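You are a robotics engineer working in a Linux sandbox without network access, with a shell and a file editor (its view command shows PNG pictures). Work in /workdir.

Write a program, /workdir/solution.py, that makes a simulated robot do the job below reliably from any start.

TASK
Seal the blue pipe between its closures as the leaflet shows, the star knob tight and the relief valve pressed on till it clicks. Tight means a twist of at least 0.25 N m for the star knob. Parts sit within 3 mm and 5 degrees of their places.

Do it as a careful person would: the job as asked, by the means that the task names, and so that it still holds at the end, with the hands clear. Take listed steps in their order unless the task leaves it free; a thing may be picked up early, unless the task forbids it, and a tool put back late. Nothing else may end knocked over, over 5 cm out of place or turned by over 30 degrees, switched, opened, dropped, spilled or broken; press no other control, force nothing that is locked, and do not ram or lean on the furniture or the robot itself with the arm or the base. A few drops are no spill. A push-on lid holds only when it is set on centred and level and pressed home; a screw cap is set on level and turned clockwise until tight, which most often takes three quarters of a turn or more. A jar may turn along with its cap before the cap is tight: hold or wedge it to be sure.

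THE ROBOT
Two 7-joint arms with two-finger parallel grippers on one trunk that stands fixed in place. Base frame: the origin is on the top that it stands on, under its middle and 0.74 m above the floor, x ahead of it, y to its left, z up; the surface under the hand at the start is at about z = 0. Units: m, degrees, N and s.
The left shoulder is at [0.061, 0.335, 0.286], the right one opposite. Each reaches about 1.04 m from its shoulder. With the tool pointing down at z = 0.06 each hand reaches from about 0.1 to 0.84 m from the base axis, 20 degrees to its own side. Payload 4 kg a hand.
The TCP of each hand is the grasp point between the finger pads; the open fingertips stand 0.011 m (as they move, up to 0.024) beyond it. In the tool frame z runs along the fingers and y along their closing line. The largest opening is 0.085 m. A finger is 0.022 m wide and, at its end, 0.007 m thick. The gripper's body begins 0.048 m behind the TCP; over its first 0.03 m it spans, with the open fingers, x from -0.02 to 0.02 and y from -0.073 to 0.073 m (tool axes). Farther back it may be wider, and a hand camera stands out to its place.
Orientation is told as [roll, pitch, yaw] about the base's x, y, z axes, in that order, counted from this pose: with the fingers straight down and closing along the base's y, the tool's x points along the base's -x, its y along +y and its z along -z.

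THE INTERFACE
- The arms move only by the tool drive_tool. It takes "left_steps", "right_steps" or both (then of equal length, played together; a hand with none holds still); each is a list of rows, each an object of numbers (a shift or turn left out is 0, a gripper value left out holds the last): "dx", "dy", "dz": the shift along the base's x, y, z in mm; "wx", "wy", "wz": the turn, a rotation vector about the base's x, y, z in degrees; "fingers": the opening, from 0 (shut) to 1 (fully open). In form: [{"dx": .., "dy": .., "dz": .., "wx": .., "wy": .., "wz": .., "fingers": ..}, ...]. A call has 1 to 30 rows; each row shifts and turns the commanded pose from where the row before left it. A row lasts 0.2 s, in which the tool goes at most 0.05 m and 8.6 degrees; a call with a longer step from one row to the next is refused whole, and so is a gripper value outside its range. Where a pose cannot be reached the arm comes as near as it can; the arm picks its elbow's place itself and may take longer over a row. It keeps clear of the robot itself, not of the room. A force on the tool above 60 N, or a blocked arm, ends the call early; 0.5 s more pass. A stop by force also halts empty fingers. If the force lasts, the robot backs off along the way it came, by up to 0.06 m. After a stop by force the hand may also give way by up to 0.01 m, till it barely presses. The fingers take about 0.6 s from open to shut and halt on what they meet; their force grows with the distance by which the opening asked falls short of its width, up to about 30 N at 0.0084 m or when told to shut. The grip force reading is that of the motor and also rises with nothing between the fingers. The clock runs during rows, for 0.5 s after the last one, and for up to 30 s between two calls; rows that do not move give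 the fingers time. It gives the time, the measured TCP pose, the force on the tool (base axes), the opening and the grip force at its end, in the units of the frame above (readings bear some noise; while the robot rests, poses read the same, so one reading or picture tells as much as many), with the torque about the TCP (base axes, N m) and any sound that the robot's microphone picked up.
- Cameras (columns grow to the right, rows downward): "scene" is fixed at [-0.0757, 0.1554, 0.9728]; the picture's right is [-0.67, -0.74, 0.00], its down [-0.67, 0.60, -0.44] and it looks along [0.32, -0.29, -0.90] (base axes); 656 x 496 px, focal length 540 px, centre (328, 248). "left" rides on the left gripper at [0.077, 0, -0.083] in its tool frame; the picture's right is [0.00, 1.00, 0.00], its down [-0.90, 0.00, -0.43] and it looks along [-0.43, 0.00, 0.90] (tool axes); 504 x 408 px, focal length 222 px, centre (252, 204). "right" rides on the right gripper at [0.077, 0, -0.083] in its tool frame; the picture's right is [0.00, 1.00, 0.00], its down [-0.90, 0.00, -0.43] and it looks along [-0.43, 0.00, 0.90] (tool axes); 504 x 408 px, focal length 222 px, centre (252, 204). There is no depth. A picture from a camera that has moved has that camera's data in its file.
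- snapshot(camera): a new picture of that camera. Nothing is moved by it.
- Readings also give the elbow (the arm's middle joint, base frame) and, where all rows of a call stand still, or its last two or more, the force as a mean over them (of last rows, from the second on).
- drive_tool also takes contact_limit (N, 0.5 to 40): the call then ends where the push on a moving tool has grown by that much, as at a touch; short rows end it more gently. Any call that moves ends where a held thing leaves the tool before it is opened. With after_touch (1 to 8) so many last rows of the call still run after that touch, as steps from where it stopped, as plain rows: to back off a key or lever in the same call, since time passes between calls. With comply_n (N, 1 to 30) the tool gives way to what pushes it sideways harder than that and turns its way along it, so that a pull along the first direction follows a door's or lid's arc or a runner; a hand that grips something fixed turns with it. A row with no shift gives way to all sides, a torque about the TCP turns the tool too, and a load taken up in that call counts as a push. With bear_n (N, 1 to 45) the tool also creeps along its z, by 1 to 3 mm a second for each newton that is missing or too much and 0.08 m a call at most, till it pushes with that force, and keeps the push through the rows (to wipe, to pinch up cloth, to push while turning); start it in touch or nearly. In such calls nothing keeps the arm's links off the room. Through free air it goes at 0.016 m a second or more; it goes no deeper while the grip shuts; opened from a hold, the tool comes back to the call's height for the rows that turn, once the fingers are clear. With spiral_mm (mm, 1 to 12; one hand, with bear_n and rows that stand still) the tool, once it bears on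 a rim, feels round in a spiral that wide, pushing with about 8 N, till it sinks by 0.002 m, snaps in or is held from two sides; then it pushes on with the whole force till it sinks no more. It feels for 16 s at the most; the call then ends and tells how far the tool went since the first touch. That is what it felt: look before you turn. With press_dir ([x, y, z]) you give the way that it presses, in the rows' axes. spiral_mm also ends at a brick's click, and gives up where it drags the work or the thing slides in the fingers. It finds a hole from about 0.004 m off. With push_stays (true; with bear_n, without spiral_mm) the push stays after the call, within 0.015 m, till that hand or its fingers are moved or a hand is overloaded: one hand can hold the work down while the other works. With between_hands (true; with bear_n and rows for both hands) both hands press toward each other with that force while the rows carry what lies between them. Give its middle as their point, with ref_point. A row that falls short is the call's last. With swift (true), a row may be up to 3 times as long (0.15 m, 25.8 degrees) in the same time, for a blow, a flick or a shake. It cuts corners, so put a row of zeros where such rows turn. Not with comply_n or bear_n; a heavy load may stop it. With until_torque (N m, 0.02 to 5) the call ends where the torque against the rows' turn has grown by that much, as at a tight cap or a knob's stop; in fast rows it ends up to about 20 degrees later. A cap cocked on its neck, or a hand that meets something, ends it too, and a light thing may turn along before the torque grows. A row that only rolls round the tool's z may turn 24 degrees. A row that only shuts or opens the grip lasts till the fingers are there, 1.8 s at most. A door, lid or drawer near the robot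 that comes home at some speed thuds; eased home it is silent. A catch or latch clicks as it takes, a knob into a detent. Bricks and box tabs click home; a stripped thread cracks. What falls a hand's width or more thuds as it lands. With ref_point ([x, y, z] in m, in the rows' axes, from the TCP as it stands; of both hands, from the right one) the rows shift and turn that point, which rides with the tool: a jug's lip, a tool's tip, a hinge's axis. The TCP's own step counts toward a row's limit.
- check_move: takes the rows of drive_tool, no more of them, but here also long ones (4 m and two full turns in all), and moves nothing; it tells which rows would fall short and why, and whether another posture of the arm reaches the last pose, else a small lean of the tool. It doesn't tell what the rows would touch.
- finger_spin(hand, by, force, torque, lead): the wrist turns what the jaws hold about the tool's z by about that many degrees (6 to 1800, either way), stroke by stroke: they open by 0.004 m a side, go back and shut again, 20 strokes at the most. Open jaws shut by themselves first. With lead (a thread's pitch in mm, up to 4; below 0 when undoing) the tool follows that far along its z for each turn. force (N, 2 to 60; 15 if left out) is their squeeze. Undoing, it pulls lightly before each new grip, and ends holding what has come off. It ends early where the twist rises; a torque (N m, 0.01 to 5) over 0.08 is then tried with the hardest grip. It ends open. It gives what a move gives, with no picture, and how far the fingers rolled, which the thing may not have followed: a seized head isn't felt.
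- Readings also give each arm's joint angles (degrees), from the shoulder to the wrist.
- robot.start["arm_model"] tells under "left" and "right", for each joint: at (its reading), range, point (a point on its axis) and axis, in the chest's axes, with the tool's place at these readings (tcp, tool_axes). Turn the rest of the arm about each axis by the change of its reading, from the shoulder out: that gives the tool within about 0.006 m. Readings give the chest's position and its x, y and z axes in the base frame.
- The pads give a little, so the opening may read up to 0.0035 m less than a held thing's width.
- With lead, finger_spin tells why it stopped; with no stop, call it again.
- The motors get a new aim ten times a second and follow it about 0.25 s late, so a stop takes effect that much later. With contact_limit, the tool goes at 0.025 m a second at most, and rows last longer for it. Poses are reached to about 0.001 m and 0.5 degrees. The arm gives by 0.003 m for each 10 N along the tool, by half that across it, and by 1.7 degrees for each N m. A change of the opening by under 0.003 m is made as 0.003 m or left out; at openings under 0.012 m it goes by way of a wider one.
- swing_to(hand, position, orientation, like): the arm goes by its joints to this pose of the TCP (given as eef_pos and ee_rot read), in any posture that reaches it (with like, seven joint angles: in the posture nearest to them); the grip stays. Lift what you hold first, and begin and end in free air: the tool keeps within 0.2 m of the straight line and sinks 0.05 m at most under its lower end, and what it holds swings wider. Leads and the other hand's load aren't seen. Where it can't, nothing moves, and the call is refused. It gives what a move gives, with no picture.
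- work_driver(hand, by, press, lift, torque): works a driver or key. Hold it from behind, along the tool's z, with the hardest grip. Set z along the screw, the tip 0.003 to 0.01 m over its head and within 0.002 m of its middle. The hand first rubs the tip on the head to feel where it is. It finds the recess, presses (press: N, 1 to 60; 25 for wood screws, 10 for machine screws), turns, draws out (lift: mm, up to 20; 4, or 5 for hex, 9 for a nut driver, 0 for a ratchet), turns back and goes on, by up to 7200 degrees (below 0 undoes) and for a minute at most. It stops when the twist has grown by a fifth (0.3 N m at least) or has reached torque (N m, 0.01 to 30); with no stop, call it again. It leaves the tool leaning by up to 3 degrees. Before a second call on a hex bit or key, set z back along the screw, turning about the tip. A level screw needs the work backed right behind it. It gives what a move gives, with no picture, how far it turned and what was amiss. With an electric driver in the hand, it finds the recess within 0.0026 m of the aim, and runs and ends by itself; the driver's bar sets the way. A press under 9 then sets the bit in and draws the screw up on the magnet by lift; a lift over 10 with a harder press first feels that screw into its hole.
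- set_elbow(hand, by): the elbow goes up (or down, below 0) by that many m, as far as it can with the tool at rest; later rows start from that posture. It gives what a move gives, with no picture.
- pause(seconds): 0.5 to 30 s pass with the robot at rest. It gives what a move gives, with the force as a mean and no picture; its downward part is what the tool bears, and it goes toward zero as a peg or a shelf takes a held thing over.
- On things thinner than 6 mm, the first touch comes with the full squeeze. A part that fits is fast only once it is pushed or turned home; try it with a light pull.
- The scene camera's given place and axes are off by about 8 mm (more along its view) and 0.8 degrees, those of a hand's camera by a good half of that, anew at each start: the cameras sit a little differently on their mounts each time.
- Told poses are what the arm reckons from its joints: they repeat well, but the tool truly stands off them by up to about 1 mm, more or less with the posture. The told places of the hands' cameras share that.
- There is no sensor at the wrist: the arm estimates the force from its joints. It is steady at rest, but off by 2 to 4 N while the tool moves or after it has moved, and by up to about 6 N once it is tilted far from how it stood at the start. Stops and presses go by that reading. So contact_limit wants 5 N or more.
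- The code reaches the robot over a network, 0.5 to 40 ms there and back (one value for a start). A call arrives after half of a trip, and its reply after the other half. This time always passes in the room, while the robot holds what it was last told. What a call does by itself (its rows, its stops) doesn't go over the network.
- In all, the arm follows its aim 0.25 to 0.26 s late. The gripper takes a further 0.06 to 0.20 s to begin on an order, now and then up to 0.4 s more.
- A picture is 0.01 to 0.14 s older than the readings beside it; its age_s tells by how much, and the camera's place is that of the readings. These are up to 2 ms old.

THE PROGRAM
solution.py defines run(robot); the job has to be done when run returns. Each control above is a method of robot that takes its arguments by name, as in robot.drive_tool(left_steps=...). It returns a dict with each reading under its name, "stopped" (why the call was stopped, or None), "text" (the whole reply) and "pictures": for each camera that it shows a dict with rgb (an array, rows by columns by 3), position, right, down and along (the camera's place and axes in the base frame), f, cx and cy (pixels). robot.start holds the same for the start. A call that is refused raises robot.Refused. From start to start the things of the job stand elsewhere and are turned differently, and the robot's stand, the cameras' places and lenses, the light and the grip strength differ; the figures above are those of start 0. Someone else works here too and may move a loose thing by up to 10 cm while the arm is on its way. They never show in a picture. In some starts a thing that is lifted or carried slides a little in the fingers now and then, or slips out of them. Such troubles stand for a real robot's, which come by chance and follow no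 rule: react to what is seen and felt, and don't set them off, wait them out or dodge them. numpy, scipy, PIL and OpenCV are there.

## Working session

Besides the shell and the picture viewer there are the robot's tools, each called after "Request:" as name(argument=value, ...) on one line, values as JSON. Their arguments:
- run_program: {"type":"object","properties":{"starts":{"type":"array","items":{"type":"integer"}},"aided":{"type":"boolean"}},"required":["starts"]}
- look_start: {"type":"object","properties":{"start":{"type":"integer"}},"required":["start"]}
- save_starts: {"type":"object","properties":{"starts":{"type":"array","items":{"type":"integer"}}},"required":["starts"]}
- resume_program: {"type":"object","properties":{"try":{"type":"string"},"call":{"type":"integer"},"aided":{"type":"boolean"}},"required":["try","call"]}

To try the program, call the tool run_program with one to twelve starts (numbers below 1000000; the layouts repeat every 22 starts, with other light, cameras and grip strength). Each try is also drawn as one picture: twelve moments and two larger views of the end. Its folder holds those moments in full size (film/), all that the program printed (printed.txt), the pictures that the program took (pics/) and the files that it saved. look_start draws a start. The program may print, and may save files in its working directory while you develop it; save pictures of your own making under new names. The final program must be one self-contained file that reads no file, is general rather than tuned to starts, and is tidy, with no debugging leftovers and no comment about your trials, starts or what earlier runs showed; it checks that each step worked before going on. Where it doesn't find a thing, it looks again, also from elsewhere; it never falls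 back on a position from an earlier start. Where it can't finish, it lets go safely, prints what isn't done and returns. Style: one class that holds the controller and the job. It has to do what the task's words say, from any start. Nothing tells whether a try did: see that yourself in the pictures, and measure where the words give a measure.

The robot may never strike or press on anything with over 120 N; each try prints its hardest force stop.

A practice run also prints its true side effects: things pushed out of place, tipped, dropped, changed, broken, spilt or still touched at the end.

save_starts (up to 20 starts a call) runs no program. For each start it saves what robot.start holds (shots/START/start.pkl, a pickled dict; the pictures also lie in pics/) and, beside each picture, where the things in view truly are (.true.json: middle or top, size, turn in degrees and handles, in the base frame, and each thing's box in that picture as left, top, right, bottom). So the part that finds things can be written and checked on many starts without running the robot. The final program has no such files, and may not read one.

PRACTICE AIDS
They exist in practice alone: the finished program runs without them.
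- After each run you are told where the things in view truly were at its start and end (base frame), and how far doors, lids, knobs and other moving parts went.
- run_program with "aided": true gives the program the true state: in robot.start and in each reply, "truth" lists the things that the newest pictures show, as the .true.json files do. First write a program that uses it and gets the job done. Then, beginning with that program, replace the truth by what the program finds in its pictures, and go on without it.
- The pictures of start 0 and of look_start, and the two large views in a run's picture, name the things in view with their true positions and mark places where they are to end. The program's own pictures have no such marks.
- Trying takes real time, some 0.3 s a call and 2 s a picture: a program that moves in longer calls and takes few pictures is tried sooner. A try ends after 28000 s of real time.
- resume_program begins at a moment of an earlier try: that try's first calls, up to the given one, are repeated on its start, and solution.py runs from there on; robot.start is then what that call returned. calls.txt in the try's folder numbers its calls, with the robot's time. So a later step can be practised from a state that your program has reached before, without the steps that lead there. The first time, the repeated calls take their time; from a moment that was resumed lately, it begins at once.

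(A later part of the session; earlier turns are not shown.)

```bash
cd /workdir; cat src/d_move.py
```

```text
    # Clearance

    def fixtures(self):
        """What rises above the loose things. Until the leaflet is found, only the arms' first room counts as free."""
        if not self.leaflet:
            return [lambda points: -self.first_room(points), lambda points: points[..., 2] - 0.23]
        leaflet, inward = wedge(self.leaflet, LEAFLET_FACES), (self.wall.turn @ turned([-4, 4]))[:, :, 1]
        return [lambda points: leaflet(points) - self.leaflet.error,
                lambda points: ((self.wall.centre - points) @ inward.T).min(-1) - 0.01]

    def surroundings(self, thing=None):
        """What the hand may meet low over the bench, apart from the thing that it goes for, and with which balls."""
        obstacles = [(lambda points: points[..., 2], WITHOUT_PADS)]
        for other in self.loose:
            if other is not thing:
                kind = other.kind
                length = kind.length + 0.05 * (kind is PEG)
                obstacles.append((drum(other.centre, other.turn[:, 2], kind.radius + other.error, length), WITH_PADS))
        if self.wall:
            obstacles.append((wedge(self.wall, SHELVED_FACES), WITHOUT_PADS))
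        if self.plate:
            obstacles.append((wedge(self.plate, PLATE_FACES), WITH_PADS if thing else WITHOUT_PADS))
            obstacles += [(drum(self.on_post(post, 0), UP, post.radius, 2 * post.top), WITHOUT_PADS)
                          for post in (ROD, NIPPLE)]
            obstacles += [(drum(self.place(step).centre, UP, step.kind.radius, step.kind.length), WITHOUT_PADS)
                          for step in self.seated]
        return obstacles

    def gaps(self, hand, joints, width, obstacles, both_arms=True):
        """For each row of joint angles, the least gap to each obstacle, each fixture and each part of the robot."""
        centres, radii = self.balls(hand, joints, width)
        gaps = [distance(centres[:, which]) - radii[which] for distance, which in obstacles]
        gaps += [distance(centres) - radii for distance in self.fixtures()]
        gaps += [from_segment(centres, start, end) - radii - radius - 0.007 for start, end, radius in TRUNK]
        gaps += [from_segment(centres[:, 9:], arm.shoulder * FLAT, arm.shoulder) - radii[9:] - 0.059
                 for arm in self.arms.values()]
        gaps.append(from_segment(centres[:, 13:], self.arms[hand].shoulder, centres[:, :1]) - radii[13:] - 0.055)
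        if both_arms:
            gaps.append(self.apart(centres, radii, *self.body_of(OTHER[hand])) - 0.025)
        return np.stack([gap.min(1) for gap in gaps], 1)

    def body_of(self, hand):
        centres, radii = self.balls(hand, self.joints(hand)[None], self.width(hand))
        return centres[0], radii

    @staticmethod
    def apart(centres, radii, others, sizes):
        squares = (centres ** 2).sum(-1)[..., None] + (others ** 2).sum(-1) - 2 * centres @ others.T
        return (np.sqrt(np.maximum(squares, 0)) - sizes).min(-1) - radii

    def airway(self, hand, joints, both_arms=True):
        """The gaps for an arm that has to stay above everything loose."""
        clutter = (lambda points: points[..., 2] - CLUTTER, slice(7, None))
        return self.gaps(hand, joints, self.width(hand), [clutter], both_arms)

    # Moving

    def call(self, control, **arguments):
        """Runs a control and tells whether it was stopped. A part that has left the hand is a setback."""
        self.state = getattr(self.robot, control)(**arguments)
        if self.held and self.width(self.held.hand) < self.held.width - 0.008:
            self.lose()
        return bool(self.state["stopped"])

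    def lose(self):
        held, self.held = self.held, None
        self.search_around = self.position(held.hand)
        raise Setback("the %s slipped out of the hand" % held.kind.name)

    def drive(self, hand, position, rotation=None, stride=0.03, **options):
        """Moves the tool on a straight line, and tells whether it was stopped."""
        shift, turn = position - self.position(hand), np.zeros(3)
        if rotation is not None:
            turn = Rotation.from_matrix(rotation @ self.rotation(hand).T).as_rotvec(degrees=True)
        count = min(30, int(max(np.linalg.norm(shift) / stride, np.linalg.norm(turn) / 6)) + 1)
        row = dict(zip(("dx", "dy", "dz", "wx", "wy", "wz"), (np.append(1000 * shift, turn) / count).tolist()))
        return self.call("drive_tool", **{hand + "_steps": [row] * count}, **options)

    def settle(self, hand, position, rotation):
        """Corrects the tool's pose until it is within a millimetre."""
        for _ in range(3):
            twist = Rotation.from_matrix(rotation @ self.rotation(hand).T).magnitude()
            if np.linalg.norm(position - self.position(hand)) + 0.05 * twist < 0.001:
                return
            if self.drive(hand, position, rotation):
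                raise Setback(self.state["stopped"])
        if np.linalg.norm(position - self.position(hand)) > 0.003:
            raise Setback("the %s hand does not get to its place" % hand)

    def grip(self, hand, width):
        self.call("drive_tool", **{hand + "_steps": [{"fingers": min(width / FULL_OPENING, 1.0)}]})

    def check_way(self, hand, position, width, obstacles):
        """Makes sure that the arm can shift the tool straight to this place."""
        path, room = self.track(self.arms[hand], self.joints(hand)[None], position - self.position(hand))
        if room[0] < 0.01 or self.gaps(hand, path[0, 1:], width, obstacles).min() < 0:
            raise Setback("something is in the way of the %s hand" % hand)

    def rise(self, hand):
        """Lifts the hand and its load straight up until they are above everything loose."""
        centres, radii = self.body_of(hand)
        lack = CRUISE - (centres[14:, 2] - radii[14:]).min()
        if lack > 0.004:
            self.drive(hand, self.position(hand) + lack * UP, stride=0.02)

    def route(self, hand, goal):
        """Joint angles to go through on the way to the goal, from two random trees that grow toward each other.

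        A gap may be as narrow as at one of the ends; a gap to the room has to widen on the way from there.
        """
        arm, start = self.arms[hand], self.joints(hand)
        ends = np.array([start, goal])
        at_ends = self.airway(hand, ends)
        growth = 0.04 * (np.arange(at_ends.shape[1]) <= len(self.fixtures()))

        def free_share(one, other):
            shares = np.linspace(0, 1, int(np.abs(other - one) @ LEVERS / 0.02) + 2)
            joints = one + shares[:, None] * (other - one)
            away = np.abs(joints[:, None] - ends) @ LEVERS
            needed = np.minimum(0.025, (at_ends - 0.004 + growth * away[..., None]).min(1))
            blocked = np.any(self.airway(hand, joints) < needed, 1)
            return shares[max(blocked.argmax() - 2, 0)] if blocked.any() else 1.0

        def grow(tree, target):
            parent = min(tree, key=lambda path: np.abs(path[-1] - target) @ LEVERS)
            share = free_share(parent[-1], target)
            if share > 0:
                tree.append(parent + [parent[-1] + share * (target - parent[-1])])
            return share

        if free_share(start, goal) == 1:
            return [start, goal]
        trees = [[start]], [[goal]]
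        for attempt in range(400):
            spread = np.array([0.7, 0.4, 0.5, 0.5, 0.5, 0.5, 0.8]) * min(0.4 + attempt / 60, 1.6)
            target = start + self.random.random() * (goal - start) + spread * self.random.normal(size=7)
            target = np.clip(target, arm.low + 0.1, arm.high - 0.1)
            target[3] = max(target[3], 0.5)
            if grow(trees[attempt % 2], target) and grow(trees[1 - attempt % 2], trees[attempt % 2][-1][-1]) == 1:
                break
        else:
            raise Setback("there is no free way for the %s arm" % hand)
        path = trees[0][-1] + trees[1][-1][-2::-1]
        for _ in range(30):
            i, j = sorted(self.random.choice(len(path) - 1, 2, replace=False))
            cut = [path[k] + self.random.random() * (path[k + 1] - path[k]) for k in (i, j)]
            if free_share(*cut) == 1:
                path = path[:i + 1] + cut + path[j + 1:]
        kept = [0]
        while kept[-1] < len(path) - 1:
            kept.append(next(k for k in range(len(path) - 1, kept[-1], -1)
                             if k == kept[-1] + 1 or free_share(path[kept[-1]], path[k]) == 1))
        return [path[k] for k in kept]

    def swing(self, hand, start, goal):
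        """Goes from one posture to the next, in pieces short enough for the arm to accept."""
        tcp, tool = self.forward(self.arms[hand], np.linspace(start, goal, 9))[:2]
        span, sag = np.abs(goal - start).max(), tcp[[0, -1], 2].min() - tcp[:, 2].min()
        if span < 1.6 and sag < 0.02 and from_segment(tcp, tcp[0], tcp[-1]).max() < 0.08:
            angles = Rotation.from_matrix(tool[-1] @ FINGERS_DOWN).as_euler("xyz", degrees=True)
            try:
                if self.call("swing_to", hand=hand, position=tcp[-1].tolist(), orientation=angles.tolist(),
                             like=np.degrees(goal).tolist()):
                    raise Setback(self.state["stopped"])
                return
            except self.robot.Refused as refusal:
                if span < 0.3:
                    raise Setback(str(refusal)) from refusal
        self.swing(hand, start, (start + goal) / 2)
        self.swing(hand, (start + goal) / 2, goal)

    def travel(self, hand, goal):
        self.rise(hand)
        path = self.route(hand, goal)
        for start, end in zip(path, path[1:]):
            self.swing(hand, start, end)

    def make_way(self, hand, centres, radii):
        """Takes an arm away from these balls, if it is near them."""
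        def gap(joints):
            return self.apart(*self.balls(hand, joints, self.width(hand)), centres, radii).min(1)

        now = self.joints(hand)
        if gap(now[None])[0] > 0.08:
            return
        grid = np.meshgrid(np.arange(-150, 151, 15), [-15, 0, 20], [25, 45, 70, 95])
        turn, lean, bend = (np.radians(angles).ravel() for angles in grid)
        joints = np.stack([turn, lean, 0 * turn, bend, 0 * turn, np.minimum(np.pi - lean - bend, 1.7),
                           np.full(len(turn), np.clip(now[6], -2.8, 2.8))], 1)
        gaps = self.airway(hand, joints)
        joints = joints[(gaps[:, :-1].min(1) > 0.025) & (gaps[:, -1] > min(self.airway(hand, now[None])[0, -1], 0.025))]
        if len(joints):
            self.travel(hand, joints[(np.abs(joints - now) @ LEVERS - 20 * np.minimum(gap(joints), 0.14)).argmin()])

    def clear_way(self, hand, joints, width, sight=()):
        """Takes the other arm away from these postures and from points that the camera has to see through."""
        centres, radii = self.balls(hand, joints, width)
        self.make_way(OTHER[hand], np.vstack([*centres, *sight]), np.append(np.tile(radii, len(joints)),
                                                                            np.zeros(len(sight))))

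    # Searching

    def look_at(self, target, distance):
        """Looks at a spot with whichever hand gets there most easily, from a place not used before."""
        yaws, tilts = np.meshgrid(np.arange(0, 360, 20) + 20 * self.random.random(), (-15, 0, 15, 30, 45))
        rotations, options = pointing(yaws.ravel(), tilts.ravel()), []
        for hand, mount in self.mounts.items():
            eyes = target - distance * rotations @ mount.axes[2]
            joints, index = self.postures(self.arms[hand], eyes - rotations @ mount.origin, rotations)
            if len(joints):
                eyes, gaps = eyes[index], self.airway(hand, joints)
                centres, radii = self.balls(hand, joints, self.width(hand))
                hidden = (from_segment(centres[:, :14], eyes[:, None], target) - radii[:14]).min(1) < 0.03
                costs = np.abs(joints - self.joints(hand)) @ LEVERS + (gaps[:, -1] < 0.02) + 2 * hidden
                costs += 3 * bool(self.held and self.held.hand == hand) + 4 * (1 - unit(eyes - target)[:, 2])
                for earlier in self.viewpoints[-6:]:
                    costs += 2 * np.exp(-((eyes - earlier) ** 2).sum(1) / (0.3 * distance) ** 2)
                options += [Bag(cost=costs[i], hand=hand, joints=joints[i], eye=eyes[i])
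                            for i in np.flatnonzero(gaps[:, :-1].min(1) > 0.025)]
        if not options:
            return self.look("scene")
        best = min(options, key=lambda option: option.cost)
        self.viewpoints.append(best.eye)
        self.clear_way(best.hand, best.joints[None], self.width(best.hand), np.linspace(best.eye, target, 6))
        self.travel(best.hand, best.joints)
        return self.look(best.hand)

    def survey(self, kinds):
        """Looks about until the leaflet, the plate and the parts of these kinds have all been seen from near."""
        spots = block(np.arange(-800, 801, 50), np.arange(-900, 901, 50), 0)
        unseen = np.exp(-((spots - self.search_around * FLAT) ** 2).sum(1) / 0.35 ** 2) + 0.01
        for attempt in range(18):
            things = [self.leaflet, self.plate]
            for kind in kinds:
                things += (self.believed(kind) + [None] * kind.count)[:self.missing(kind)]
            vague = [thing for thing in things if thing and thing.error > (0.02 if thing is self.leaflet else 0.004)]
            if vague and attempt < 14:
                aim = vague[attempt % len(vague)]
                self.look_at(aim.centre, 0.5 if aim is self.leaflet else 0.4)
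                self.loose = [thing for thing in self.loose if thing is not aim]
            elif all(things):
                return
            else:
                likely = unseen * [self.on_bench(spot) for spot in spots]
                near = np.linalg.norm(spots[:, None] - spots, axis=2) < 0.17
                target = spots[(near @ likely).argmax()]
                view = self.look_at(target, 0.45)
                away = np.linalg.norm(spots - target, axis=1)
                unseen *= np.where(visible(view, spots) & (away < 0.3), 0.1, np.where(away < 0.17, 0.5, 1))
                self.look("scene")
```

```bash
cd /workdir; cat src/e_job.py; cat dev/z_debug.py; cat dev/mk.sh; cat dev/show.sh
```

```text
    # Planning grips

    def on_post(self, post, height):
        return self.plate.centre + self.plate.turn @ (post.x, 0, height)

    def place(self, step):
        """Where the step's part belongs."""
        return Bag(centre=self.on_post(step.post, step.foot + step.kind.length / 2), turn=step.turn)

    def approaches(self, hand, positions, rotations, height, width, obstacles):
        """The ways for a hand to come straight down by this height to one of the poses, with what each costs."""
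        arm = self.arms[hand]
        joints, index = self.postures(arm, positions, rotations)
        if not len(joints):
            return []
        paths, room = self.track(arm, joints, height * UP)
        gaps = self.gaps(hand, paths.reshape(-1, 7), width, obstacles, False).reshape(*paths.shape[:2], -1).min(1)
        costs = np.exp(-gaps.clip(0) / 0.012).sum(1) + 2 * np.exp(-room / 0.15)
        return [Bag(cost=costs[i], path=paths[i], rotation=rotations[index[i]])
                for i in np.flatnonzero((room > 0.05) & (gaps.min(1) > 0.003))]

    def deliveries(self, step, hold, goal, obstacles):
        """The ways to stand a part, so held, at the goal."""
        rotations = turned(np.arange(0, 360, 15)) @ levelled(hold.turn @ step.turn[2], FINGERS_DOWN)
        height = CRUISE + step.kind.length / 2 - goal[2]
        return self.approaches(hold.hand, goal - rotations @ hold.centre, rotations, height, step.width + 0.012,
                               obstacles)

    def plan(self, step, thing, goal, slants):
        """The best way to take the thing so that the same hand can stand it at the goal, or None."""
        top, best = thing.turn @ step.turn[2], None
        sides = [-1, 1] if step.kind.alike and abs(top[2]) < 0.5 else [np.sign(top[2])] if step.kind.alike else [1]
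        at_thing = self.surroundings(thing)
        at_goal = self.surroundings()
        for hand, slant, side in product(HANDS, slants, sides):
            for hold, rotations in holds(step, side * top, slant):
                hold.hand = hand
                picks = self.approaches(hand, thing.centre - rotations @ hold.centre, rotations, CRUISE,
                                        step.width + 0.018, at_thing)
                for pick, drop in product(picks, picks and self.deliveries(step, hold, goal, at_goal)):
                    way = np.abs(pick.path[-1] - self.joints(hand)) + np.abs(pick.path[-1] - drop.path[-1])
                    cost = pick.cost + drop.cost + abs(slant) / 45 + 0.2 * way @ LEVERS
                    if not best or cost < best.cost:
                        best = Bag(cost=cost, thing=thing, top=side * top, hold=hold, pick=pick, drop=drop, goal=goal)
        return best

    # Taking a part

    def take(self, step, plan):
        """Comes down on the part in stages, measuring it anew at each, and lifts it."""
        hand, thing, rotation, top = plan.hold.hand, plan.thing, plan.pick.rotation, plan.top
        opening = step.width + 0.018
        self.clear_way(hand, np.vstack([plan.pick.path[[0, -1]], plan.drop.path[[0, -1]]]), FULL_OPENING)
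        self.grip(hand, FULL_OPENING)
        self.travel(hand, plan.pick.path[-1])
        for height in (0.14, 0.06, 0.0, 0.0):
            view = self.look(hand)
            thing = self.follow(thing)
            if abs(top[2]) < 0.5:
                axis = thing.turn[:, 2] * np.sign(thing.turn[:, 2] @ top)
                rotation, top = turned(heading(axis) - heading(top)) @ rotation, axis
            position = thing.centre - rotation @ plan.hold.centre
            self.check_way(hand, position, opening, self.surroundings(thing))
            if height < 0.1 and self.width(hand) > opening + 0.004:
                self.grip(hand, opening)
            if height == 0 and thing.view is not view:
                raise Setback("the %s is not to be seen" % step.kind.name)
            if self.position(hand)[2] > position[2] + height + 0.01:
                if self.drive(hand, position + height * UP, rotation, **({} if height else {"contact_limit": 12})):
                    raise Setback(self.state["stopped"])
        self.settle(hand, position, rotation)
        self.grip(hand, step.squeeze)
        if not -0.009 < self.width(hand) - step.width < 0.004:
            raise Setback("the grip on the %s failed" % step.kind.name)
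        self.loose.remove(thing)
        tool = self.rotation(hand)
        taken = Bag(centre=(thing.centre - self.position(hand)) @ tool * (1, 0, 1), turn=plan.hold.turn)
        self.held = Bag(**vars(taken), hand=hand, kind=step.kind, step=step, width=self.width(hand), taken=taken)
        self.rise(hand)
        self.look(hand)

    def follow(self, thing):
        """The newest sighting of a thing that is expected to rest as before."""
        for other in self.loose:
            if same_rest(other, thing) and np.linalg.norm(other.centre - thing.centre) < 0.025:
                return other
        self.search_around = thing.centre
        raise Setback("the %s is not where it was" % thing.kind.name)

    def notice_held(self, view):
        """Measures how the part sits in the hand, and notices when it is gone."""
        held = self.held
        tcp, tool = self.position(held.hand), self.rotation(held.hand)
        narrowed = min((self.width(held.hand) + 0.0003) / held.step.width, 1) if held.kind is SEAL else 1
        squeezed = held.turn.T @ np.diag([1, narrowed, 1]) @ held.turn
        bodies = [body(shape.colour, *(piece @ squeezed for piece in shape.pieces), kind=shape.kind)
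                  for shape in held.kind.bodies]
        spread = [0.002, 0.001, 0.002, 0.01, 0.03, 0.3 * (held.kind is KNOB)]
        tries = [fit(view, bodies, tcp + tool @ start.centre, tool @ start.turn @ turned(spin), spread, tool, reaches)
                 for start, reaches in ((held.taken, (6, 4, 3)), (held, (16, 8, 4, 3))) for spin in held.kind.spins]
        view.held = max(tries, key=lambda found: found.quality)
        view.tries = tries
        view.hold = Bag(centre=(view.held.centre - tcp) @ tool, turn=tool.T @ view.held.turn)
        cover(view, [tcp + tool @ held.centre + 1.05 * held.kind.corners @ (tool @ held.turn).T], 0)

    # Putting a part in its place

    def carry(self, step, goal):
        """Brings the held part above the goal."""
        hand = self.held.hand
        ways = self.deliveries(step, self.held, goal, self.surroundings())
        if not ways:
            raise Setback("the %s hand cannot put the %s down there" % (hand, step.kind.name))
        for way in ways:
            way.cost += 0.2 * np.abs(way.path[-1] - self.joints(hand)) @ LEVERS
            way.cost += self.airway(hand, way.path[[0, -1]])[:, -1].min() < 0.055
        way = min(ways, key=lambda way: way.cost)
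        self.clear_way(hand, way.path[[0, -1]], FULL_OPENING)
        self.travel(hand, way.path[-1])

    def pose_for(self, step, height):
        """The tool's pose that holds the part upright around its post, with its foot at this height."""
        rotation = levelled(self.held.turn @ step.turn[2], self.rotation(self.held.hand))
        return self.on_post(step.post, height + step.kind.length / 2) - rotation @ self.held.centre, rotation

    def foot_height(self, step):
        hand = self.held.hand
        return (self.position(hand) + self.rotation(hand) @ self.held.centre)[2] - step.kind.length / 2

    def align(self, step):
        """Centres the held part on its post by a picture that shows both."""
        hand = self.held.hand
        view = self.look(hand)
        position, rotation = self.pose_for(step, self.foot_height(step))
        if np.linalg.norm(position - self.position(hand)) > 0.03:
            raise Setback("the base plate was moved")
        self.settle(hand, position, rotation)
        return view

    def lower(self, step, height, force):
        """Lowers the held part until its foot is at this height, and tells whether it met something first."""
        position, rotation = self.pose_for(step, height)
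        return self.drive(self.held.hand, position, rotation, stride=0.005, contact_limit=force)

    def insert(self, step):
        """Lowers the held part over its post until it rests."""
        hand, entry = self.held.hand, max(step.post.top + 0.008, step.rest + 0.02)
        self.align(step)
        self.check_way(hand, self.pose_for(step, step.foot)[0], step.width + 0.012, self.surroundings())
        self.settle(hand, *self.pose_for(step, entry))
        for _ in range(4):
            self.align(step)
            if self.foot_height(step) > step.rest + 0.03 and not self.lower(step, step.rest + 0.02, 8):
                self.align(step)
            if self.foot_height(step) < step.rest + 0.03:
                self.lower(step, step.rest - 0.004, step.force)
            if self.foot_height(step) < step.rest + 0.002:
                return
            self.drive(hand, self.position(hand) + 0.012 * UP, stride=0.005)
        raise Setback("the %s does not go into its place" % step.name)

    def release(self, step):
        hand, self.held = self.held.hand, None
        self.grip(hand, step.width + 0.012)

    def tighten(self, hand):
        """Turns the knob down until the twist has risen twice running."""
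        rises = 0
        for _ in range(10):
            self.call("finger_spin", hand=hand, by=720, lead=1.25, torque=TIGHTENING_TORQUE)
            rises = rises + 1 if "twist" in (self.state["stopped"] or "") else 0
            if rises == 2:
                return
        raise Setback("the star knob does not get tight")

    def press_on(self, step):
        """Presses the valve down harder and harder until it clicks."""
        for force in (15, 25, 35):
            self.lower(step, step.foot - 0.012, force)
            if "click" in self.state["text"]:
                return
        raise Setback("the relief valve does not click")

    def free_spots(self):
        """Spots between the arms' feet and the leaflet that have room around them, those near the plate first."""
        front = self.leaflet.centre + block((-210, 210), 0, 0) @ self.leaflet.turn.T
        corners = np.vstack([front] + [arm.shoulder * FLAT for arm in self.arms.values()])
        spots = self.random.dirichlet([0.6] * 4, 300) @ corners
        distances = [distance for distance, _ in self.surroundings()[1:]] + self.fixtures()
        room = np.min([distance(spots) for distance in distances], 0)
        costs = np.linalg.norm(spots - self.plate.centre, axis=1) - 2 * np.minimum(room, 0.1)
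        chosen = []
        for spot in spots[np.argsort(costs)][room[np.argsort(costs)] > 0.06]:
            if all(np.linalg.norm(spot - other) > 0.07 for other in chosen):
                chosen.append(spot)
        return chosen

    def put_down(self, step, goal):
        """Stands the held part on the bench."""
        hand = self.held.hand
        self.carry(step, goal)
        self.look(hand)
        rotation = levelled(self.held.turn @ step.turn[2], self.rotation(hand))
        position = goal - rotation @ self.held.centre
        self.check_way(hand, position, step.width + 0.012, self.surroundings())
        self.settle(hand, position + 0.025 * UP, rotation)
        self.drive(hand, position - 0.001 * UP, rotation, stride=0.005, contact_limit=6)
        self.release(step)
        self.loose.append(Bag(kind=step.kind, centre=goal, turn=step.turn, error=0.003, credit=0.5, lead=0.15))
        self.look(hand)
        self.rise(hand)

    def relay(self, step, things):
        """Moves a part that no hand can take straight to its place to a spot from which one can."""
        for spot, thing in product(self.free_spots()[:12], things):
            standing = Bag(centre=spot + step.kind.length / 2 * UP, turn=step.turn)
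            plan = self.plan(step, thing, standing.centre, SLANTS)
            if plan and self.plan(step, standing, self.place(step).centre, step.slants):
                self.take(step, plan)
                self.put_down(step, standing.centre)
                return
        raise Setback("no hand can take the %s" % step.name)

    def fetch(self, step):
        while not self.held:
            self.survey([step.kind])
            things = self.believed(step.kind)
            if not (things and self.plate and self.leaflet):
                raise Setback("the %s, the base plate or the leaflet is not to be found" % step.name)
            plans = [self.plan(step, thing, self.place(step).centre, step.slants) for thing in things]
            if any(plans):
                self.take(step, min(filter(None, plans), key=lambda plan: plan.cost))
            else:
                self.relay(step, things)

    def assemble(self, step):
        self.fetch(step)
        hand = self.held.hand
        self.carry(step, self.place(step).centre)
        self.insert(step)
        if step.kind is VALVE:
            self.press_on(step)
        self.release(step)
        if step.kind is KNOB:
            self.tighten(hand)
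        self.seated.append(step)
        self.look(hand)
        self.rise(hand)

    def run(self):
        for camera in ("scene", *HANDS):
            self.look(camera, self.robot.start["pictures"][camera])
        for hand in HANDS:
            self.rise(hand)
        self.survey([step.kind for step in STEPS])
        for step in STEPS:
            for _ in range(3):
                try:
                    self.assemble(step)
                    break
                except Setback as setback:
                    print("Setback:", setback)
                    for hand in HANDS:
                        if not self.held or self.held.hand != hand:
                            self.grip(hand, min(self.width(hand) + 0.02, FULL_OPENING))
                        self.rise(hand)
            else:
                return


def run(robot):
    PipeTestJob(robot).run()


# ---- debug
import time as _time
np.set_printoptions(precision=1, suppress=True, linewidth=200)
_NAMES={'seal':'pipe seal','filler core':'filler core','pipe':'test pipe','top closure':'top closure','star knob':'star knob','relief valve':'relief valve'}
import pickle as _pickle
_LOG=[]
def _wrap(name, after=None, before=None):
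    old=getattr(PipeTestJob,name)
    def new(s,*a,**k):
        if before: before(s,*a,**k)
        r=old(s,*a,**k)
        if after: after(s,r,*a,**k)
        return r
    setattr(PipeTestJob,name,new)
def _call(s,r,control,**k):
    st=s.state; hand=k.get('hand') or ('left' if 'left_steps' in k else 'right')
    snd=[l for l in st['text'].split('\n') if not any(l.startswith(x) for x in('left_','right_','chest','time_s','left joints','right joints'))]
    rows=k.get(hand+'_steps'); what=control if not rows else 'drive %dx%s %s'%(len(rows),{a:round(b,2) for a,b in rows[0].items() if abs(b)>.005 or a=='fingers'},{a:b for a,b in k.items() if 'steps' not in a} or '')
    dev=' dev%.0f'%np.abs(np.array(k['like'])-st[hand+'_joint angles']).max() if 'like' in k else ''
    print('   %6.1f %s %s%s ->'%(st['time_s'],hand[0],what,dev),1000*s.position(hand),st[hand+'_ee_rot'],'F',st[hand+'_contact_force'],'w',round(1000*s.width(hand),1),st[hand+'_grip_force'],snd or '')
_wrap('call',_call)
_n=[0]
def _look(s,camera,picture=None):
    truth=s.robot.start.get('truth')
    if picture is None:
        r=s.robot.snapshot(camera=camera); picture=r['pictures'][camera]; truth=r.get('truth'); _n[0]+=1
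    import copy
    _LOG.append(dict(cam=camera,n=_n[0],state={k:v for k,v in s.state.items() if k not in('pictures','truth','arm_model')},pic={k:v for k,v in picture.items() if k!='rgb'},truth=truth,
        held=s.held and dict(kind=s.held.kind.name,hand=s.held.hand,centre=s.held.centre,turn=s.held.turn,tc=s.held.taken.centre,tt=s.held.taken.turn),seated=len(s.seated),plate=s.plate and (s.plate.centre,s.plate.turn)))
    t=_time.process_time(); v=_old_look(s,camera,picture); out=[]
    if camera in HANDS: _LOG[-1]['mount']=(s.mounts[camera].origin,s.mounts[camera].axes)
    def err(c,name):
        T=[np.array(x['centre']) for x in truth or [] if x['name']==name]
        return ' e%s'%(1000*min((c-x for x in T),key=np.linalg.norm)) if T else ''
    if v.plate: out.append('plate q%.2f s%.2f u%.1f %s yaw%.1f%s'%(v.plate.quality,v.plate.shown,1000*v.plate.error,1000*v.plate.centre[:2],heading(v.plate.turn[:,0]),err(v.plate.centre+.0935*UP,'bottom closure')))
    else: out.append('noplate %s'%[(round(float(g.quality),2),round(g.shown,2)) for g in v.guesses])
    if s.held and s.held.hand==camera:
        h=s.held; out.append('HELD q%s s%.2f d%s r%s%s'%([round(float(x.quality),2) for x in v.tries],v.held.shown,1000*(v.hold.centre-h.taken.centre),np.degrees(np.cross(h.taken.turn[:,2],v.hold.turn[:,2])),err(v.held.centre,_NAMES[h.kind.name])))
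    print('   LOOK %d %s %.1fs'%(_n[0],camera,_time.process_time()-t),' | '.join(out))
    if not s.held: print('        ',' | '.join('%s%s%s p%d q%.2f l%.2f u%.1f%s'%('*' if getattr(x,'view',0) is v else '',x.kind.name.split()[-1],(1000*x.centre[:2]).round(),angle_between(x.turn[:,2],UP),x.credit,x.lead,1000*x.error,err(x.centre,_NAMES.get(x.kind.name)) if getattr(x,'view',0) is v else '') for x in s.loose))
    return v
_old_look=PipeTestJob.look; PipeTestJob.look=_look
def _plan(s,r,step,thing,goal,*a):
    print('  PLAN',step.name,1000*thing.centre,'none' if not r else '%s cost %.2f pick %.2f drop %.2f tilt %.0f slant %.0f'%(r.hold.hand,r.cost,r.pick.cost,r.drop.cost,angle_between(r.pick.rotation[:,2],-UP),angle_between(r.drop.rotation[:,2],-UP)),r and np.degrees(r.pick.path[0]))
_wrap('plan',_plan)
_wrap('assemble',before=lambda s,step:print('STEP',step.name,s.state['time_s']))
_wrap('lower',lambda s,r,step,*a:print('      foot %.1f (rest %.1f)'%(1000*s.foot_height(step),1000*step.rest)))
_wrap('settle',lambda s,r,hand,*a:print('      joints',np.degrees(s.joints(hand))))
_run=run
def run(robot):
    try: _run(robot)
    finally: _pickle.dump(dict(log=_LOG,start={k:v for k,v in robot.start.items() if k!='pictures'}),open('log.pkl','wb'))
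#!/bin/bash
cd /workdir; cat src/[a-e]_*.py > solution.py
[ "$1" = final ] || cat dev/z_debug.py >> solution.py
python3 -c "import ast;ast.parse(open('/workdir/solution.py').read())" && awk 'length>120{print FILENAME": "FNR" too long"}' src/*.py
#!/bin/bash
# show.sh run [from-pattern]
r=$(ls -d /workdir/runs/*${1}* | tail -1); echo $r
grep -v '^         [* ]*[a-z]\|joints \[' $r/printed.txt | sed "s/'//g; s/stopped in row \([0-9]*\) ([a-z ]*): the force on the tool changed by as much as was asked; the commanded pose now lies on the row.*got/TOUCH \1/; s/  */ /g" | awk -v p="${2:-.}" '$0~p{f=1} f' | cut -c1-${3:-230}
```

```bash
cd /workdir; dev/show.sh 018 'STEP star knob' 260 | head -120; ls runs/018*; ls dev
```

```text
/workdir/runs/018_start8
STEP star knob 207.6
 PLAN star knob [ 263.5 -256.7 11.5] left cost 0.67 pick 0.24 drop 0.10 tilt 0 slant 0 [ 70.8 57.7 -0. 64.7 0. 57.6 -25.8]
 208.8 l drive 1x{fingers: 1.0} -> [ 287.5 -120.6 251.8] [-0.1, 29.7, 30.0] F [0.5, 1.3, 0.1] w 85.1 0.1 
 211.4 l swing_to dev4 -> [ 287.2 -155. 253.8] [13.3, 17.6, 59.9] F [1.5, 0.0, 0.8] w 85.1 0.0 
 214.6 l swing_to dev0 -> [ 280.7 -200.3 257.6] [11.8, 1.9, 93.0] F [1.4, -0.7, 2.0] w 85.1 0.1 
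 217.6 l swing_to dev0 -> [ 266.5 -249.1 268. ] [1.2, -0.9, 129.8] F [0.9, 1.2, 0.8] w 85.1 0.1 
 218.6 l swing_to dev0 -> [ 262.9 -256.4 267.5] [0.0, -0.1, 134.9] F [0.0, 0.4, 0.9] w 85.1 0.2 
 LOOK 50 left 0.1s plate q0.66 s0.85 u2.1 [ 265.1 -131.1] yaw-154.0 e[ 0.1 0.9 -0.5]
 220.1 l drive 4x{dx: 0.1, dy: -0.36, dz: -23.7, wx: -0.02, wy: -0.02, wz: 0.02} -> [ 263.7 -257.9 173.3] [0.0, -0.1, 134.9] F [0.8, 0.9, 1.1] w 85.1 0.0 
 LOOK 51 left 0.1s plate q0.60 s0.78 u2.0 [ 265.3 -131.2] yaw-154.1 e[ 0.3 0.8 -0.5]
 221.3 l drive 1x{fingers: 0.64} -> [ 263.9 -258.7 172.7] [0.0, -0.1, 134.9] F [0.6, 0.5, 0.4] w 54.3 0.0 
 222.4 l drive 3x{dx: -0.18, dy: 0.21, dz: -26.66, wx: -0.02, wy: -0.02, wz: 0.03} -> [ 263.4 -257.6 92.4] [0.1, 0.2, 135.3] F [0.9, 0.4, 2.2] w 54.3 0.0 
 LOOK 52 left 0.1s plate q0.68 s0.48 u3.1 [ 265.4 -131.3] yaw-154.1 e[ 0.4 0.7 -0.5]
 225.4 l drive 2x{dx: 0.33, dy: -0.35, dz: -29.84, wx: 0.11, wy: 0.04, wz: -0.15} {contact_limit: 12} -> [ 263.8 -258.2 32.6] [0.1, 0.1, 134.9] F [-0.1, -0.6, 2.0] w 54.3 0.1 
 LOOK 53 left 0.1s noplate [(0.81, 0.12)]
 226.2 l drive 1x{dx: 0.84, dy: -1.09, dz: 0.11, wx: 0.14, wz: 0.1} -> [ 264.5 -259.6 33.4] [-0.4, 0.0, 134.9] F [-0.1, 0.2, 0.9] w 54.3 0.1 
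 226.9 l drive 1x{dx: 0.14, dy: 0.31, dz: -0.69, wx: -0.28, wy: 0.28, wz: 0.1} -> [ 264.4 -259.6 32.1] [0.3, -0.3, 134.9] F [0.9, 0.8, 1.5] w 54.3 0.0 
 227.6 l drive 1x{dx: 0.24, dy: 0.31, dz: 0.61, wy: -0.42, wz: 0.1} -> [ 264.8 -258.7 33. ] [0.0, 0.1, 134.9] F [0.6, 0.7, 1.1] w 54.3 0.1 
 229.2 l drive 1x{fingers: 0.0} -> [ 264.8 -258.8 33.1] [0.1, 0.1, 135.3] F [1.3, 1.0, 1.0] w 36.1 42.4 
 232.3 l drive 13x{dz: 18.83} -> [ 264.7 -258.4 277.3] [0.0, 0.1, 135.3] F [-0.5, -0.1, -0.4] w 36.1 43.1 
 LOOK 54 left 0.1s plate q0.74 s0.67 u2.7 [ 265.2 -131.3] yaw-153.9 e[ 0.2 0.7 -0.5] | HELD q[0.44, 0.85, 0.84, 0.81, 0.84, 0.84] s0.73 d[-1.8 0.1 0.9] r[0.3 0.1 0. ] e[ 0.5 -0.4 -1.2]
 234.8 l swing_to dev1 -> [ 284.7 -121.7 268.5] [0.0, -0.1, 149.9] F [-0.1, -0.2, 0.5] w 36.1 42.8 
 LOOK 55 left 0.1s plate q0.64 s0.87 u1.7 [ 264.5 -131.4] yaw-153.7 e[-0.5 0.6 -0.5] | HELD q[0.33, 0.78, 0.78, 0.79, 0.78, 0.78] s0.74 d[-1.7 0.2 0.8] r[-1.3 0.3 0. ] e[ 0.2 -0.1 -0.9]
 235.8 l drive 2x{dx: -0.32, dy: 0.08, dz: -18.2, wx: -0.03, wy: -0.04} -> [ 284.4 -121.4 231.9] [-0.1, -0.1, 149.8] F [-0.1, 0.7, 0.4] w 36.1 42.9 
 LOOK 56 left 0.1s plate q0.73 s0.79 u1.7 [ 265. -131.2] yaw-153.8 e[ 0. 0.8 -0.5] | HELD q[0.34, 0.85, 0.83, 0.83, 0.83, 0.83] s0.73 d[-1.7 0. 0.8] r[0.2 0. 0. ] e[ 0.1 -0.6 -0.5]
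 237.4 l drive 5x{dx: 0.04, dy: 0.01, dz: -4.76, wx: -0.03, wy: -0.01} {contact_limit: 6} -> [ 285.6 -121.7 212.6] [0.0, 0.0, 150.0] F [2.4, -2.7, -7.0] w 35.7 42.9 ["TOUCH 5"]
 foot 179.5 (rest 179.0)
 239.2 l drive 1x{fingers: 0.56} -> [ 285.8 -122.6 212.3] [0.0, 0.1, 149.9] F [0.4, 0.0, 0.8] w 48.3 0.0 
 289.2 l finger_spin -> [ 284.7 -121.7 211.3] [-1.0, 0.3, -29.8] F [-0.5, 0.2, -0.1] w 53.2 0.0 [fingers rolled: 720.0, strokes: 5]
 348.7 l finger_spin -> [ 284.5 -121.6 210.5] [-0.8, 0.6, -29.2] F [-0.4, -0.3, 1.1] w 53.2 0.1 [fingers rolled: 720.0, strokes: 5]
 408.6 l finger_spin -> [ 284.9 -121.9 208.2] [-0.4, 1.1, -29.5] F [0.0, -0.8, 0.8] w 52.4 0.1 [fingers rolled: 720.0, strokes: 5]
 421.2 l finger_spin -> [ 284.8 -121.8 207.9] [-0.4, 0.7, -53.3] F [1.4, 0.9, 1.0] w 52.4 0.0 [fingers rolled: 11.0, strokes: 2, stopped: the twist at the wrist rose to the torque asked for]
 433.2 l finger_spin -> [ 284.9 -121.7 207.8] [-0.2, 0.8, -61.7] F [1.0, -0.4, 0.1] w 52.4 0.1 [fingers rolled: 1.0, strokes: 2, stopped: the twist at the wrist rose to the torque asked for]
 LOOK 57 left 0.0s plate q0.70 s0.87 u1.4 [ 264.8 -132.2] yaw-153.9 e[-0.2 -1.2 -0.5]
 434.4 l drive 3x{dz: 16.3} -> [ 284.8 -121.7 256.4] [-0.2, 0.7, -61.7] F [0.7, 1.0, 0.2] w 52.4 0.1 
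STEP relief valve 434.4
 PLAN relief valve [ 178.9 -262.9 20. ] left cost 1.28 pick 0.22 drop 0.18 tilt 30 slant 30 [ 57.8 49.2 -34.1 105.8 96. 25. 91. ]
 436.9 r swing_to dev1 -> [ 343.7 -252.6 776. ] [-46.1, 29.0, 129.8] F [0.6, -0.5, -1.7] w 52.4 0.0 
 438.0 l drive 1x{fingers: 1.0} -> [ 284.8 -121.7 256.3] [-0.2, 0.8, -61.7] F [0.7, 0.8, 0.2] w 85.1 0.0 
 440.4 l swing_to dev0 -> [ 177.3 -257.9 287.5] [0.1, -29.9, -75.2] F [1.8, 0.6, -0.5] w 85.1 0.0 
 LOOK 58 left 0.1s noplate [(0.0, 0.0)]
 442.0 l drive 4x{dx: 0.03, dy: -0.13, dz: -23.83, wx: -0.03, wy: 0.01, wz: 0.04} -> [ 177.1 -257.7 191.2] [0.0, -29.8, -75.1] F [0.8, -0.2, 1.7] w 85.1 0.1 
 LOOK 59 left 0.0s noplate [(0.69, 0.06)]
 443.1 l drive 1x{fingers: 0.46} -> [ 177.3 -258.2 191.8] [-0.2, -30.2, -74.7] F [-0.2, 1.6, 0.8] w 39.1 0.1 
 444.3 l drive 3x{dx: -0.01, dy: 0.14, dz: -26.54, wx: 0.08, wy: -0.04, wz: -0.07} -> [ 177.2 -257.7 112. ] [-0.2, -30.0, -75.1] F [1.4, 0.3, 1.3] w 39.1 0.0 
 LOOK 60 left 0.0s noplate [(0.68, 0.05)]
 447.2 l drive 2x{dx: 0.11, dy: -0.03, dz: -29.92, wx: 0.02, wy: -0.08, wz: 0.1} {contact_limit: 12} -> [ 177.2 -258.2 52.7] [0.3, -29.7, -75.0] F [0.3, -0.7, 1.0] w 39.1 0.1 
 LOOK 61 left 0.0s noplate [(0.69, 0.08)]
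 448.4 l drive 1x{fingers: 0.0} -> [ 177.2 -258. 52.6] [0.3, -29.7, -75.0] F [0.5, -0.6, 1.0] w 21.7 42.9 
 451.5 l drive 13x{dz: 18.52} -> [ 177.6 -258. 293.7] [0.3, -29.7, -75.0] F [1.6, 0.2, -1.1] w 21.7 42.6 
 LOOK 62 left 0.1s noplate [(0.0, 0.0)] | HELD q[0.72, 0.72] s0.82 d[-1.1 -0.1 1.9] r[ 0.1 -0.2 -0. ] e[ 0.5 -2.8 -1. ]
 453.7 l swing_to dev1 -> [ 176.2 -235.6 289. ] [-2.5, -27.1, -52.2] F [0.6, -0.9, 0.9] w 21.7 43.2 
 455.0 l swing_to dev1 -> [ 177.6 -222.7 289.6] [-3.4, -26.9, -40.5] F [0.9, -0.7, 0.2] w 21.7 42.8 
 456.4 l swing_to dev1 -> [ 187.4 -197.1 289.4] [-3.1, -27.7, -26.7] F [0.1, -1.0, -1.3] w 21.7 43.0 
 457.8 l swing_to dev1 -> [ 207.5 -156.2 287.6] [-0.2, -29.8, -15.0] F [0.9, 0.0, -0.5] w 21.7 42.2 
 LOOK 63 left 0.1s plate q0.67 s0.85 u1.9 [ 266.4 -131.9] yaw-153.4 e[ 1.4 -0.9 -0.5] | HELD q[0.53, 0.46] s0.78 d[-0.1 0. -0.8] r[ 0.3 0.3 -0.2] e[ 0.3 -0.6 0.7]
 458.5 l drive 1x{dx: 1.82, dy: -0.22, dz: -0.02, wx: 0.12, wy: -0.24} -> [ 209.7 -156.9 286.9] [0.4, -30.3, -15.2] F [0.3, 0.0, -0.5] w 21.7 43.0 
 459.2 l drive 1x{dx: -0.38, dy: 0.48, dz: 0.68, wx: -0.26, wy: 0.38, wz: -0.1} -> [ 208.9 -155.6 288.2] [-0.2, -29.8, -15.0] F [0.6, -0.6, -0.3] w 21.7 42.7 
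 460.0 l drive 1x{dx: 0.42, dy: -0.82, dz: -0.62, wx: 0.12, wy: -0.24} -> [ 209.6 -157. 287.5] [-0.1, -30.1, -15.0] F [0.1, -0.5, -0.3] w 21.7 42.7 
 462.0 l drive 7x{dx: -0.04, dy: 0.08, dz: -26.13, wx: 0.02, wy: 0.01} -> [ 209.2 -156.2 104.8] [-0.1, -30.2, -15.0] F [0.4, -0.3, -0.1] w 21.7 42.4 
 LOOK 64 left 0.0s plate q0.68 s0.71 u1.7 [ 265.4 -131.8] yaw-153.9 e[ 0.4 -0.8 -0.5] | HELD q[0.55, 0.5] s0.78 d[-0.3 0. -0.7] r[ 0.2 -0.5 -0.1] e[ 0.4 -0.6 0. ]
 462.8 l drive 1x{dx: -1.03, dy: 0.25, dz: 0.02, wx: 0.14, wy: 0.17} -> [ 208.5 -156. 104.8] [0.5, -29.7, -15.2] F [0.6, 0.1, -0.1] w 21.7 43.4 
 464.8 l drive 5x{dx: -0.07, dy: 0.01, dz: -4.85, wx: -0.1, wy: -0.04} {contact_limit: 10} -> [ 208.4 -156.2 85.5] [-0.2, -30.2, -15.3] F [0.5, -0.6, 0.9] w 21.7 42.5 ["TOUCH 5"]
 foot 32.9 (rest 32.0)
 466.1 l drive 4x{dx: -0.06, dy: 0.07, dz: -4.73, wx: 0.05, wy: 0.04} {contact_limit: 15} -> [ 208.4 -156.5 84.5] [-0.2, -30.1, -15.1] F [1.8, -1.5, 1.7] w 21.7 42.8 ["TOUCH 4"]
 foot 31.9 (rest 32.0)
 467.4 l drive 4x{dx: -0.06, dy: 0.14, dz: -4.48, wx: 0.05, wy: 0.01} {contact_limit: 25} -> [ 208.5 -156.5 78.3] [0.0, -30.8, -15.2] F [0.4, 6.0, 22.2] w 21.3 42.8 [heard: snap]
 foot 25.8 (rest 32.0)
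 468.5 l drive 3x{dx: -0.11, dy: 0.19, dz: -3.91, wx: 0.07, wy: 0.26} {contact_limit: 35} -> [ 208.6 -156. 69. ] [-0.3, -30.3, -15.0] F [2.3, 5.9, 25.6] w 20.9 42.9 
 foot 16.5 (rest 32.0)
Setback: the relief valve does not click
 471.4 l drive 12x{dz: 18.69} -> [ 207.3 -154.8 280. ] [0.1, -28.9, -15.2] F [1.4, 1.3, -2.0] w 20.9 42.7 [heard: pop]
 472.3 r drive 1x{fingers: 0.85} -> [ 343.7 -252.6 775.9] [-46.1, 29.0, 129.8] F [0.7, -0.6, -1.6] w 72.6 0.1 
STEP relief valve 472.3
 473.1 l drive 1x{dz: 14.1} -> [ 207.3 -154.5 293.9] [0.1, -28.9, -15.3] F [0.2, -0.9, -1.9] w 20.9 42.8 
 474.0 l swing_to dev1 -> [ 207.9 -156.2 287.4] [0.0, -29.9, -14.8] F [-0.1, 0.8, -0.5] w 20.9 42.9 
 LOOK 65 left 0.0s plate q0.65 s0.81 u1.9 [ 264.1 -129.8] yaw-155.5 e[ 1.1 -0.8 -0.5] | HELD q[0.29, 0.38] s0.77 d[-8.7 -0. -2.3] r[ 0.1 -3.1 -0. ] e[ 7.2 -2.2 -4.8]
 474.8 l drive 1x{dx: -1.71, dy: 3.72, dz: -0.01, wx: -0.03, wy: -0.1} -> [ 207. -152.3 288.4] [-0.1, -30.0, -14.8] F [1.2, 0.9, -0.9] w 20.9 42.6 
 475.5 l drive 1x{dx: -0.81, dy: -0.18, dz: -1.01, wx: 0.08, wy: -0.02, wz: 0.05} -> [ 205.1 -152.7 286.2] [0.0, -29.9, -14.8] F [1.7, 1.6, -0.1] w 20.9 42.1 
 476.2 l drive 1x{dx: 1.09, dy: 0.22, dz: 1.19, wx: -0.03, wy: -0.1} -> [ 206.4 -152.7 288. ] [-0.1, -29.9, -14.8] F [1.2, 0.6, -0.4] w 20.9 42.9 
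 478.1 l drive 7x{dx: -0.03, dy: 0.03, dz: -26.2, wx: 0.01, wy: -0.02} -> [ 206.5 -152.3 104.1] [0.1, -30.4, -15.3] F [0.3, -1.0, 0.3] w 20.9 42.6 
 478.8 l drive 1x{dx: -0.31, dy: -0.17, dz: 0.47, wx: 0.02, wy: 0.41, wz: 0.4} -> [ 205.8 -152.4 104.3] [0.2, -29.9, -14.5] F [0.9, -0.2, -0.3] w 20.9 43.6 
 LOOK 66 left 0.0s plate q0.68 s0.70 u1.8 [ 263.9 -129.6] yaw-156.0 e[ 0.9 -0.6 -0.5] | HELD q[0.26, 0.29] s0.78 d[-9. -0.3 -1.2] r[-0.1 -3.2 0. ] e[ 6.8 -2.7 -5.8]
 480.4 l drive 5x{dx: -0.01, dy: 0.11, dz: -4.75, wx: -0.04, wy: -0.01} {contact_limit: 10} -> [ 206.6 -151.9 81.3] [0.1, -29.9, -14.6] F [0.8, -0.4, -0.7] w 20.9 43.1 
 foot 28.7 (rest 32.0)
 481.5 l drive 3x{dx: -0.28, dy: 0.03, dz: -4.91, wx: -0.04, wy: -0.02} {contact_limit: 15} -> [ 206.3 -152.1 73.7] [0.1, -30.4, -14.5] F [1.2, 2.6, 12.5] w 20.9 42.5 
 foot 21.2 (rest 32.0)
 482.4 l drive 2x{dx: -0.28, dy: 0.13, dz: -3.56, wx: 0.01, wy: 0.2} {contact_limit: 25} -> [ 206. -152.2 68.7] [-0.4, -30.6, -14.1] F [0.9, 5.9, 17.4] w 20.9 43.2 [heard: snap]
 foot 16.2 (rest 32.0)
 483.1 l drive 1x{dx: -0.26, dy: 0.35, dz: -2.13, wx: 0.48, wy: 0.5} {contact_limit: 35} -> [ 206. -152.2 68.7] [-0.3, -30.0, -14.2] F [1.7, 5.5, 20.4] w 20.9 42.5 
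 foot 16.1 (rest 32.0)
Setback: the relief valve does not click
 486.0 l drive 12x{dz: 18.7} -> [ 204.8 -151.3 281.9] [0.1, -29.1, -14.6] F [0.4, -0.8, -1.2] w 20.9 42.7 [heard: pop]
 487.1 r drive 1x{fingers: 1.0} -> [ 343.7 -252.6 775.9] [-46.1, 29.0, 129.8] F [0.6, -0.5, -1.8] w 85.1 0.1 
STEP relief valve 487.1
 488.0 l drive 1x{dz: 11.43} -> [ 204.9 -151.1 293.3] [0.1, -29.1, -14.6] F [1.3, 0.4, -1.2] w 20.9 42.4 
 488.8 l swing_to dev2 -> [ 205.7 -151.5 287. ] [0.1, -30.0, -14.9] F [0.6, -1.0, 0.8] w 20.9 42.4 
 LOOK 67 left 0.0s plate q0.68 s0.82 u1.9 [ 262.8 -127.5] yaw-157.3 e[ 0.8 0.5 -0.5] | HELD q[0.27, 0.32] s0.78 d[-9.3 0.1 -1.6] r[-0.2 -3.1 0.1] e[ 7.9 -2.6 -6.5]
 489.5 l drive 1x{dx: -1.54, dy: 2.94, wx: -0.08, wy: 0.02} -> [ 203.9 -148.7 287.2] [0.1, -30.0, -14.9] F [0.2, -1.4, -0.5] w 20.9 42.7 
 491.4 l drive 7x{dx: 0.04, dy: 0.02, dz: -26.09, wx: -0.01} -> [ 203.7 -148.6 104.6] [0.1, -30.0, -14.9] F [0.1, 0.3, 1.5] w 20.9 43.1 
 LOOK 68 left 0.0s plate q0.66 s0.70 u1.8 [ 262.3 -127.6] yaw-157.7 e[ 0.3 0.4 -0.5] | HELD q[0.25, 0.25] s0.75 d[-3. 0. -3.8] r[-0. 0.3 0. ] e[ 1.5 -1.1 -7.2]
 493.0 l drive 5x{dx: -0.04, dy: 0.07, dz: -4.81, wx: -0.02} {contact_limit: 10} -> [ 204.3 -148.9 80.4] [-0.4, -29.9, -15.1] F [0.7, 0.5, 0.1] w 20.9 42.5 
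 foot 27.8 (rest 32.0)
 494.1 l drive 3x{dx: -0.26, dy: 0.23, dz: -4.61, wx: 0.1, wy: -0.06} {contact_limit: 15} -> [ 204. -148.6 73.8] [0.0, -30.4, -15.1] F [1.3, 0.5, 11.2] w 20.9 43.3 
 foot 21.3 (rest 32.0)
 495.0 l drive 2x{dx: -0.24, dy: 0.19, dz: -3.61, wx: 0.05, wy: 0.19} {contact_limit: 25} -> [ 203.9 -148.6 68.2] [-0.1, -30.6, -15.0] F [0.7, 2.2, 16.2] w 20.9 42.4 [heard: snap]
 foot 15.7 (rest 32.0)
 495.7 l drive 1x{dx: -0.38, dy: 0.37, dz: -1.63, wx: 0.24, wy: 0.56} {contact_limit: 35} -> [ 204.1 -148.6 68.2] [-0.3, -29.9, -14.9] F [2.5, 2.6, 18.4] w 20.9 42.7 
 foot 15.6 (rest 32.0)
Setback: the relief valve does not click
 498.6 l drive 12x{dz: 18.71} -> [ 203.4 -146.7 282.9] [0.0, -29.0, -15.0] F [0.3, 0.1, 0.1] w 20.9 42.3 [heard: pop]
 499.4 r drive 1x{fingers: 1.0} -> [ 343.7 -252.6 775.9] [-46.1, 29.0, 129.8] F [0.8, -0.5, -1.9] w 85.1 0.1 
calls.txt
film
film.png
log.pkl
pics
printed.txt
solution.py
S.npy
am6.py
c1.py
c2.py
c3.py
c4.py
cache.py
cal.pkl
collect.py
core1.py
data.py
det.pkl
exp1.py
fitgrip.py
g1.py
g10.py
g2.py
g3.py
g4.py
g5.py
g6.py
g7.py
g8.py
g9.py
h1.py
h2.py
h3.py
h4.py
job1.py
job2.py
kin0.py
lib0.py
m1.py
meas.py
mk.sh
mont.py
o1.py
o2.py
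o3.py
o4.py
o5.py
o6.py
o7.py
o8.py
o9.py
off.py
ov.py
ovh.py
p1.py
replay.py
rows.pkl
rows2.pkl
rows3.pkl
show.sh
tri.py
truth.py
vis1.py
z_debug.py
```

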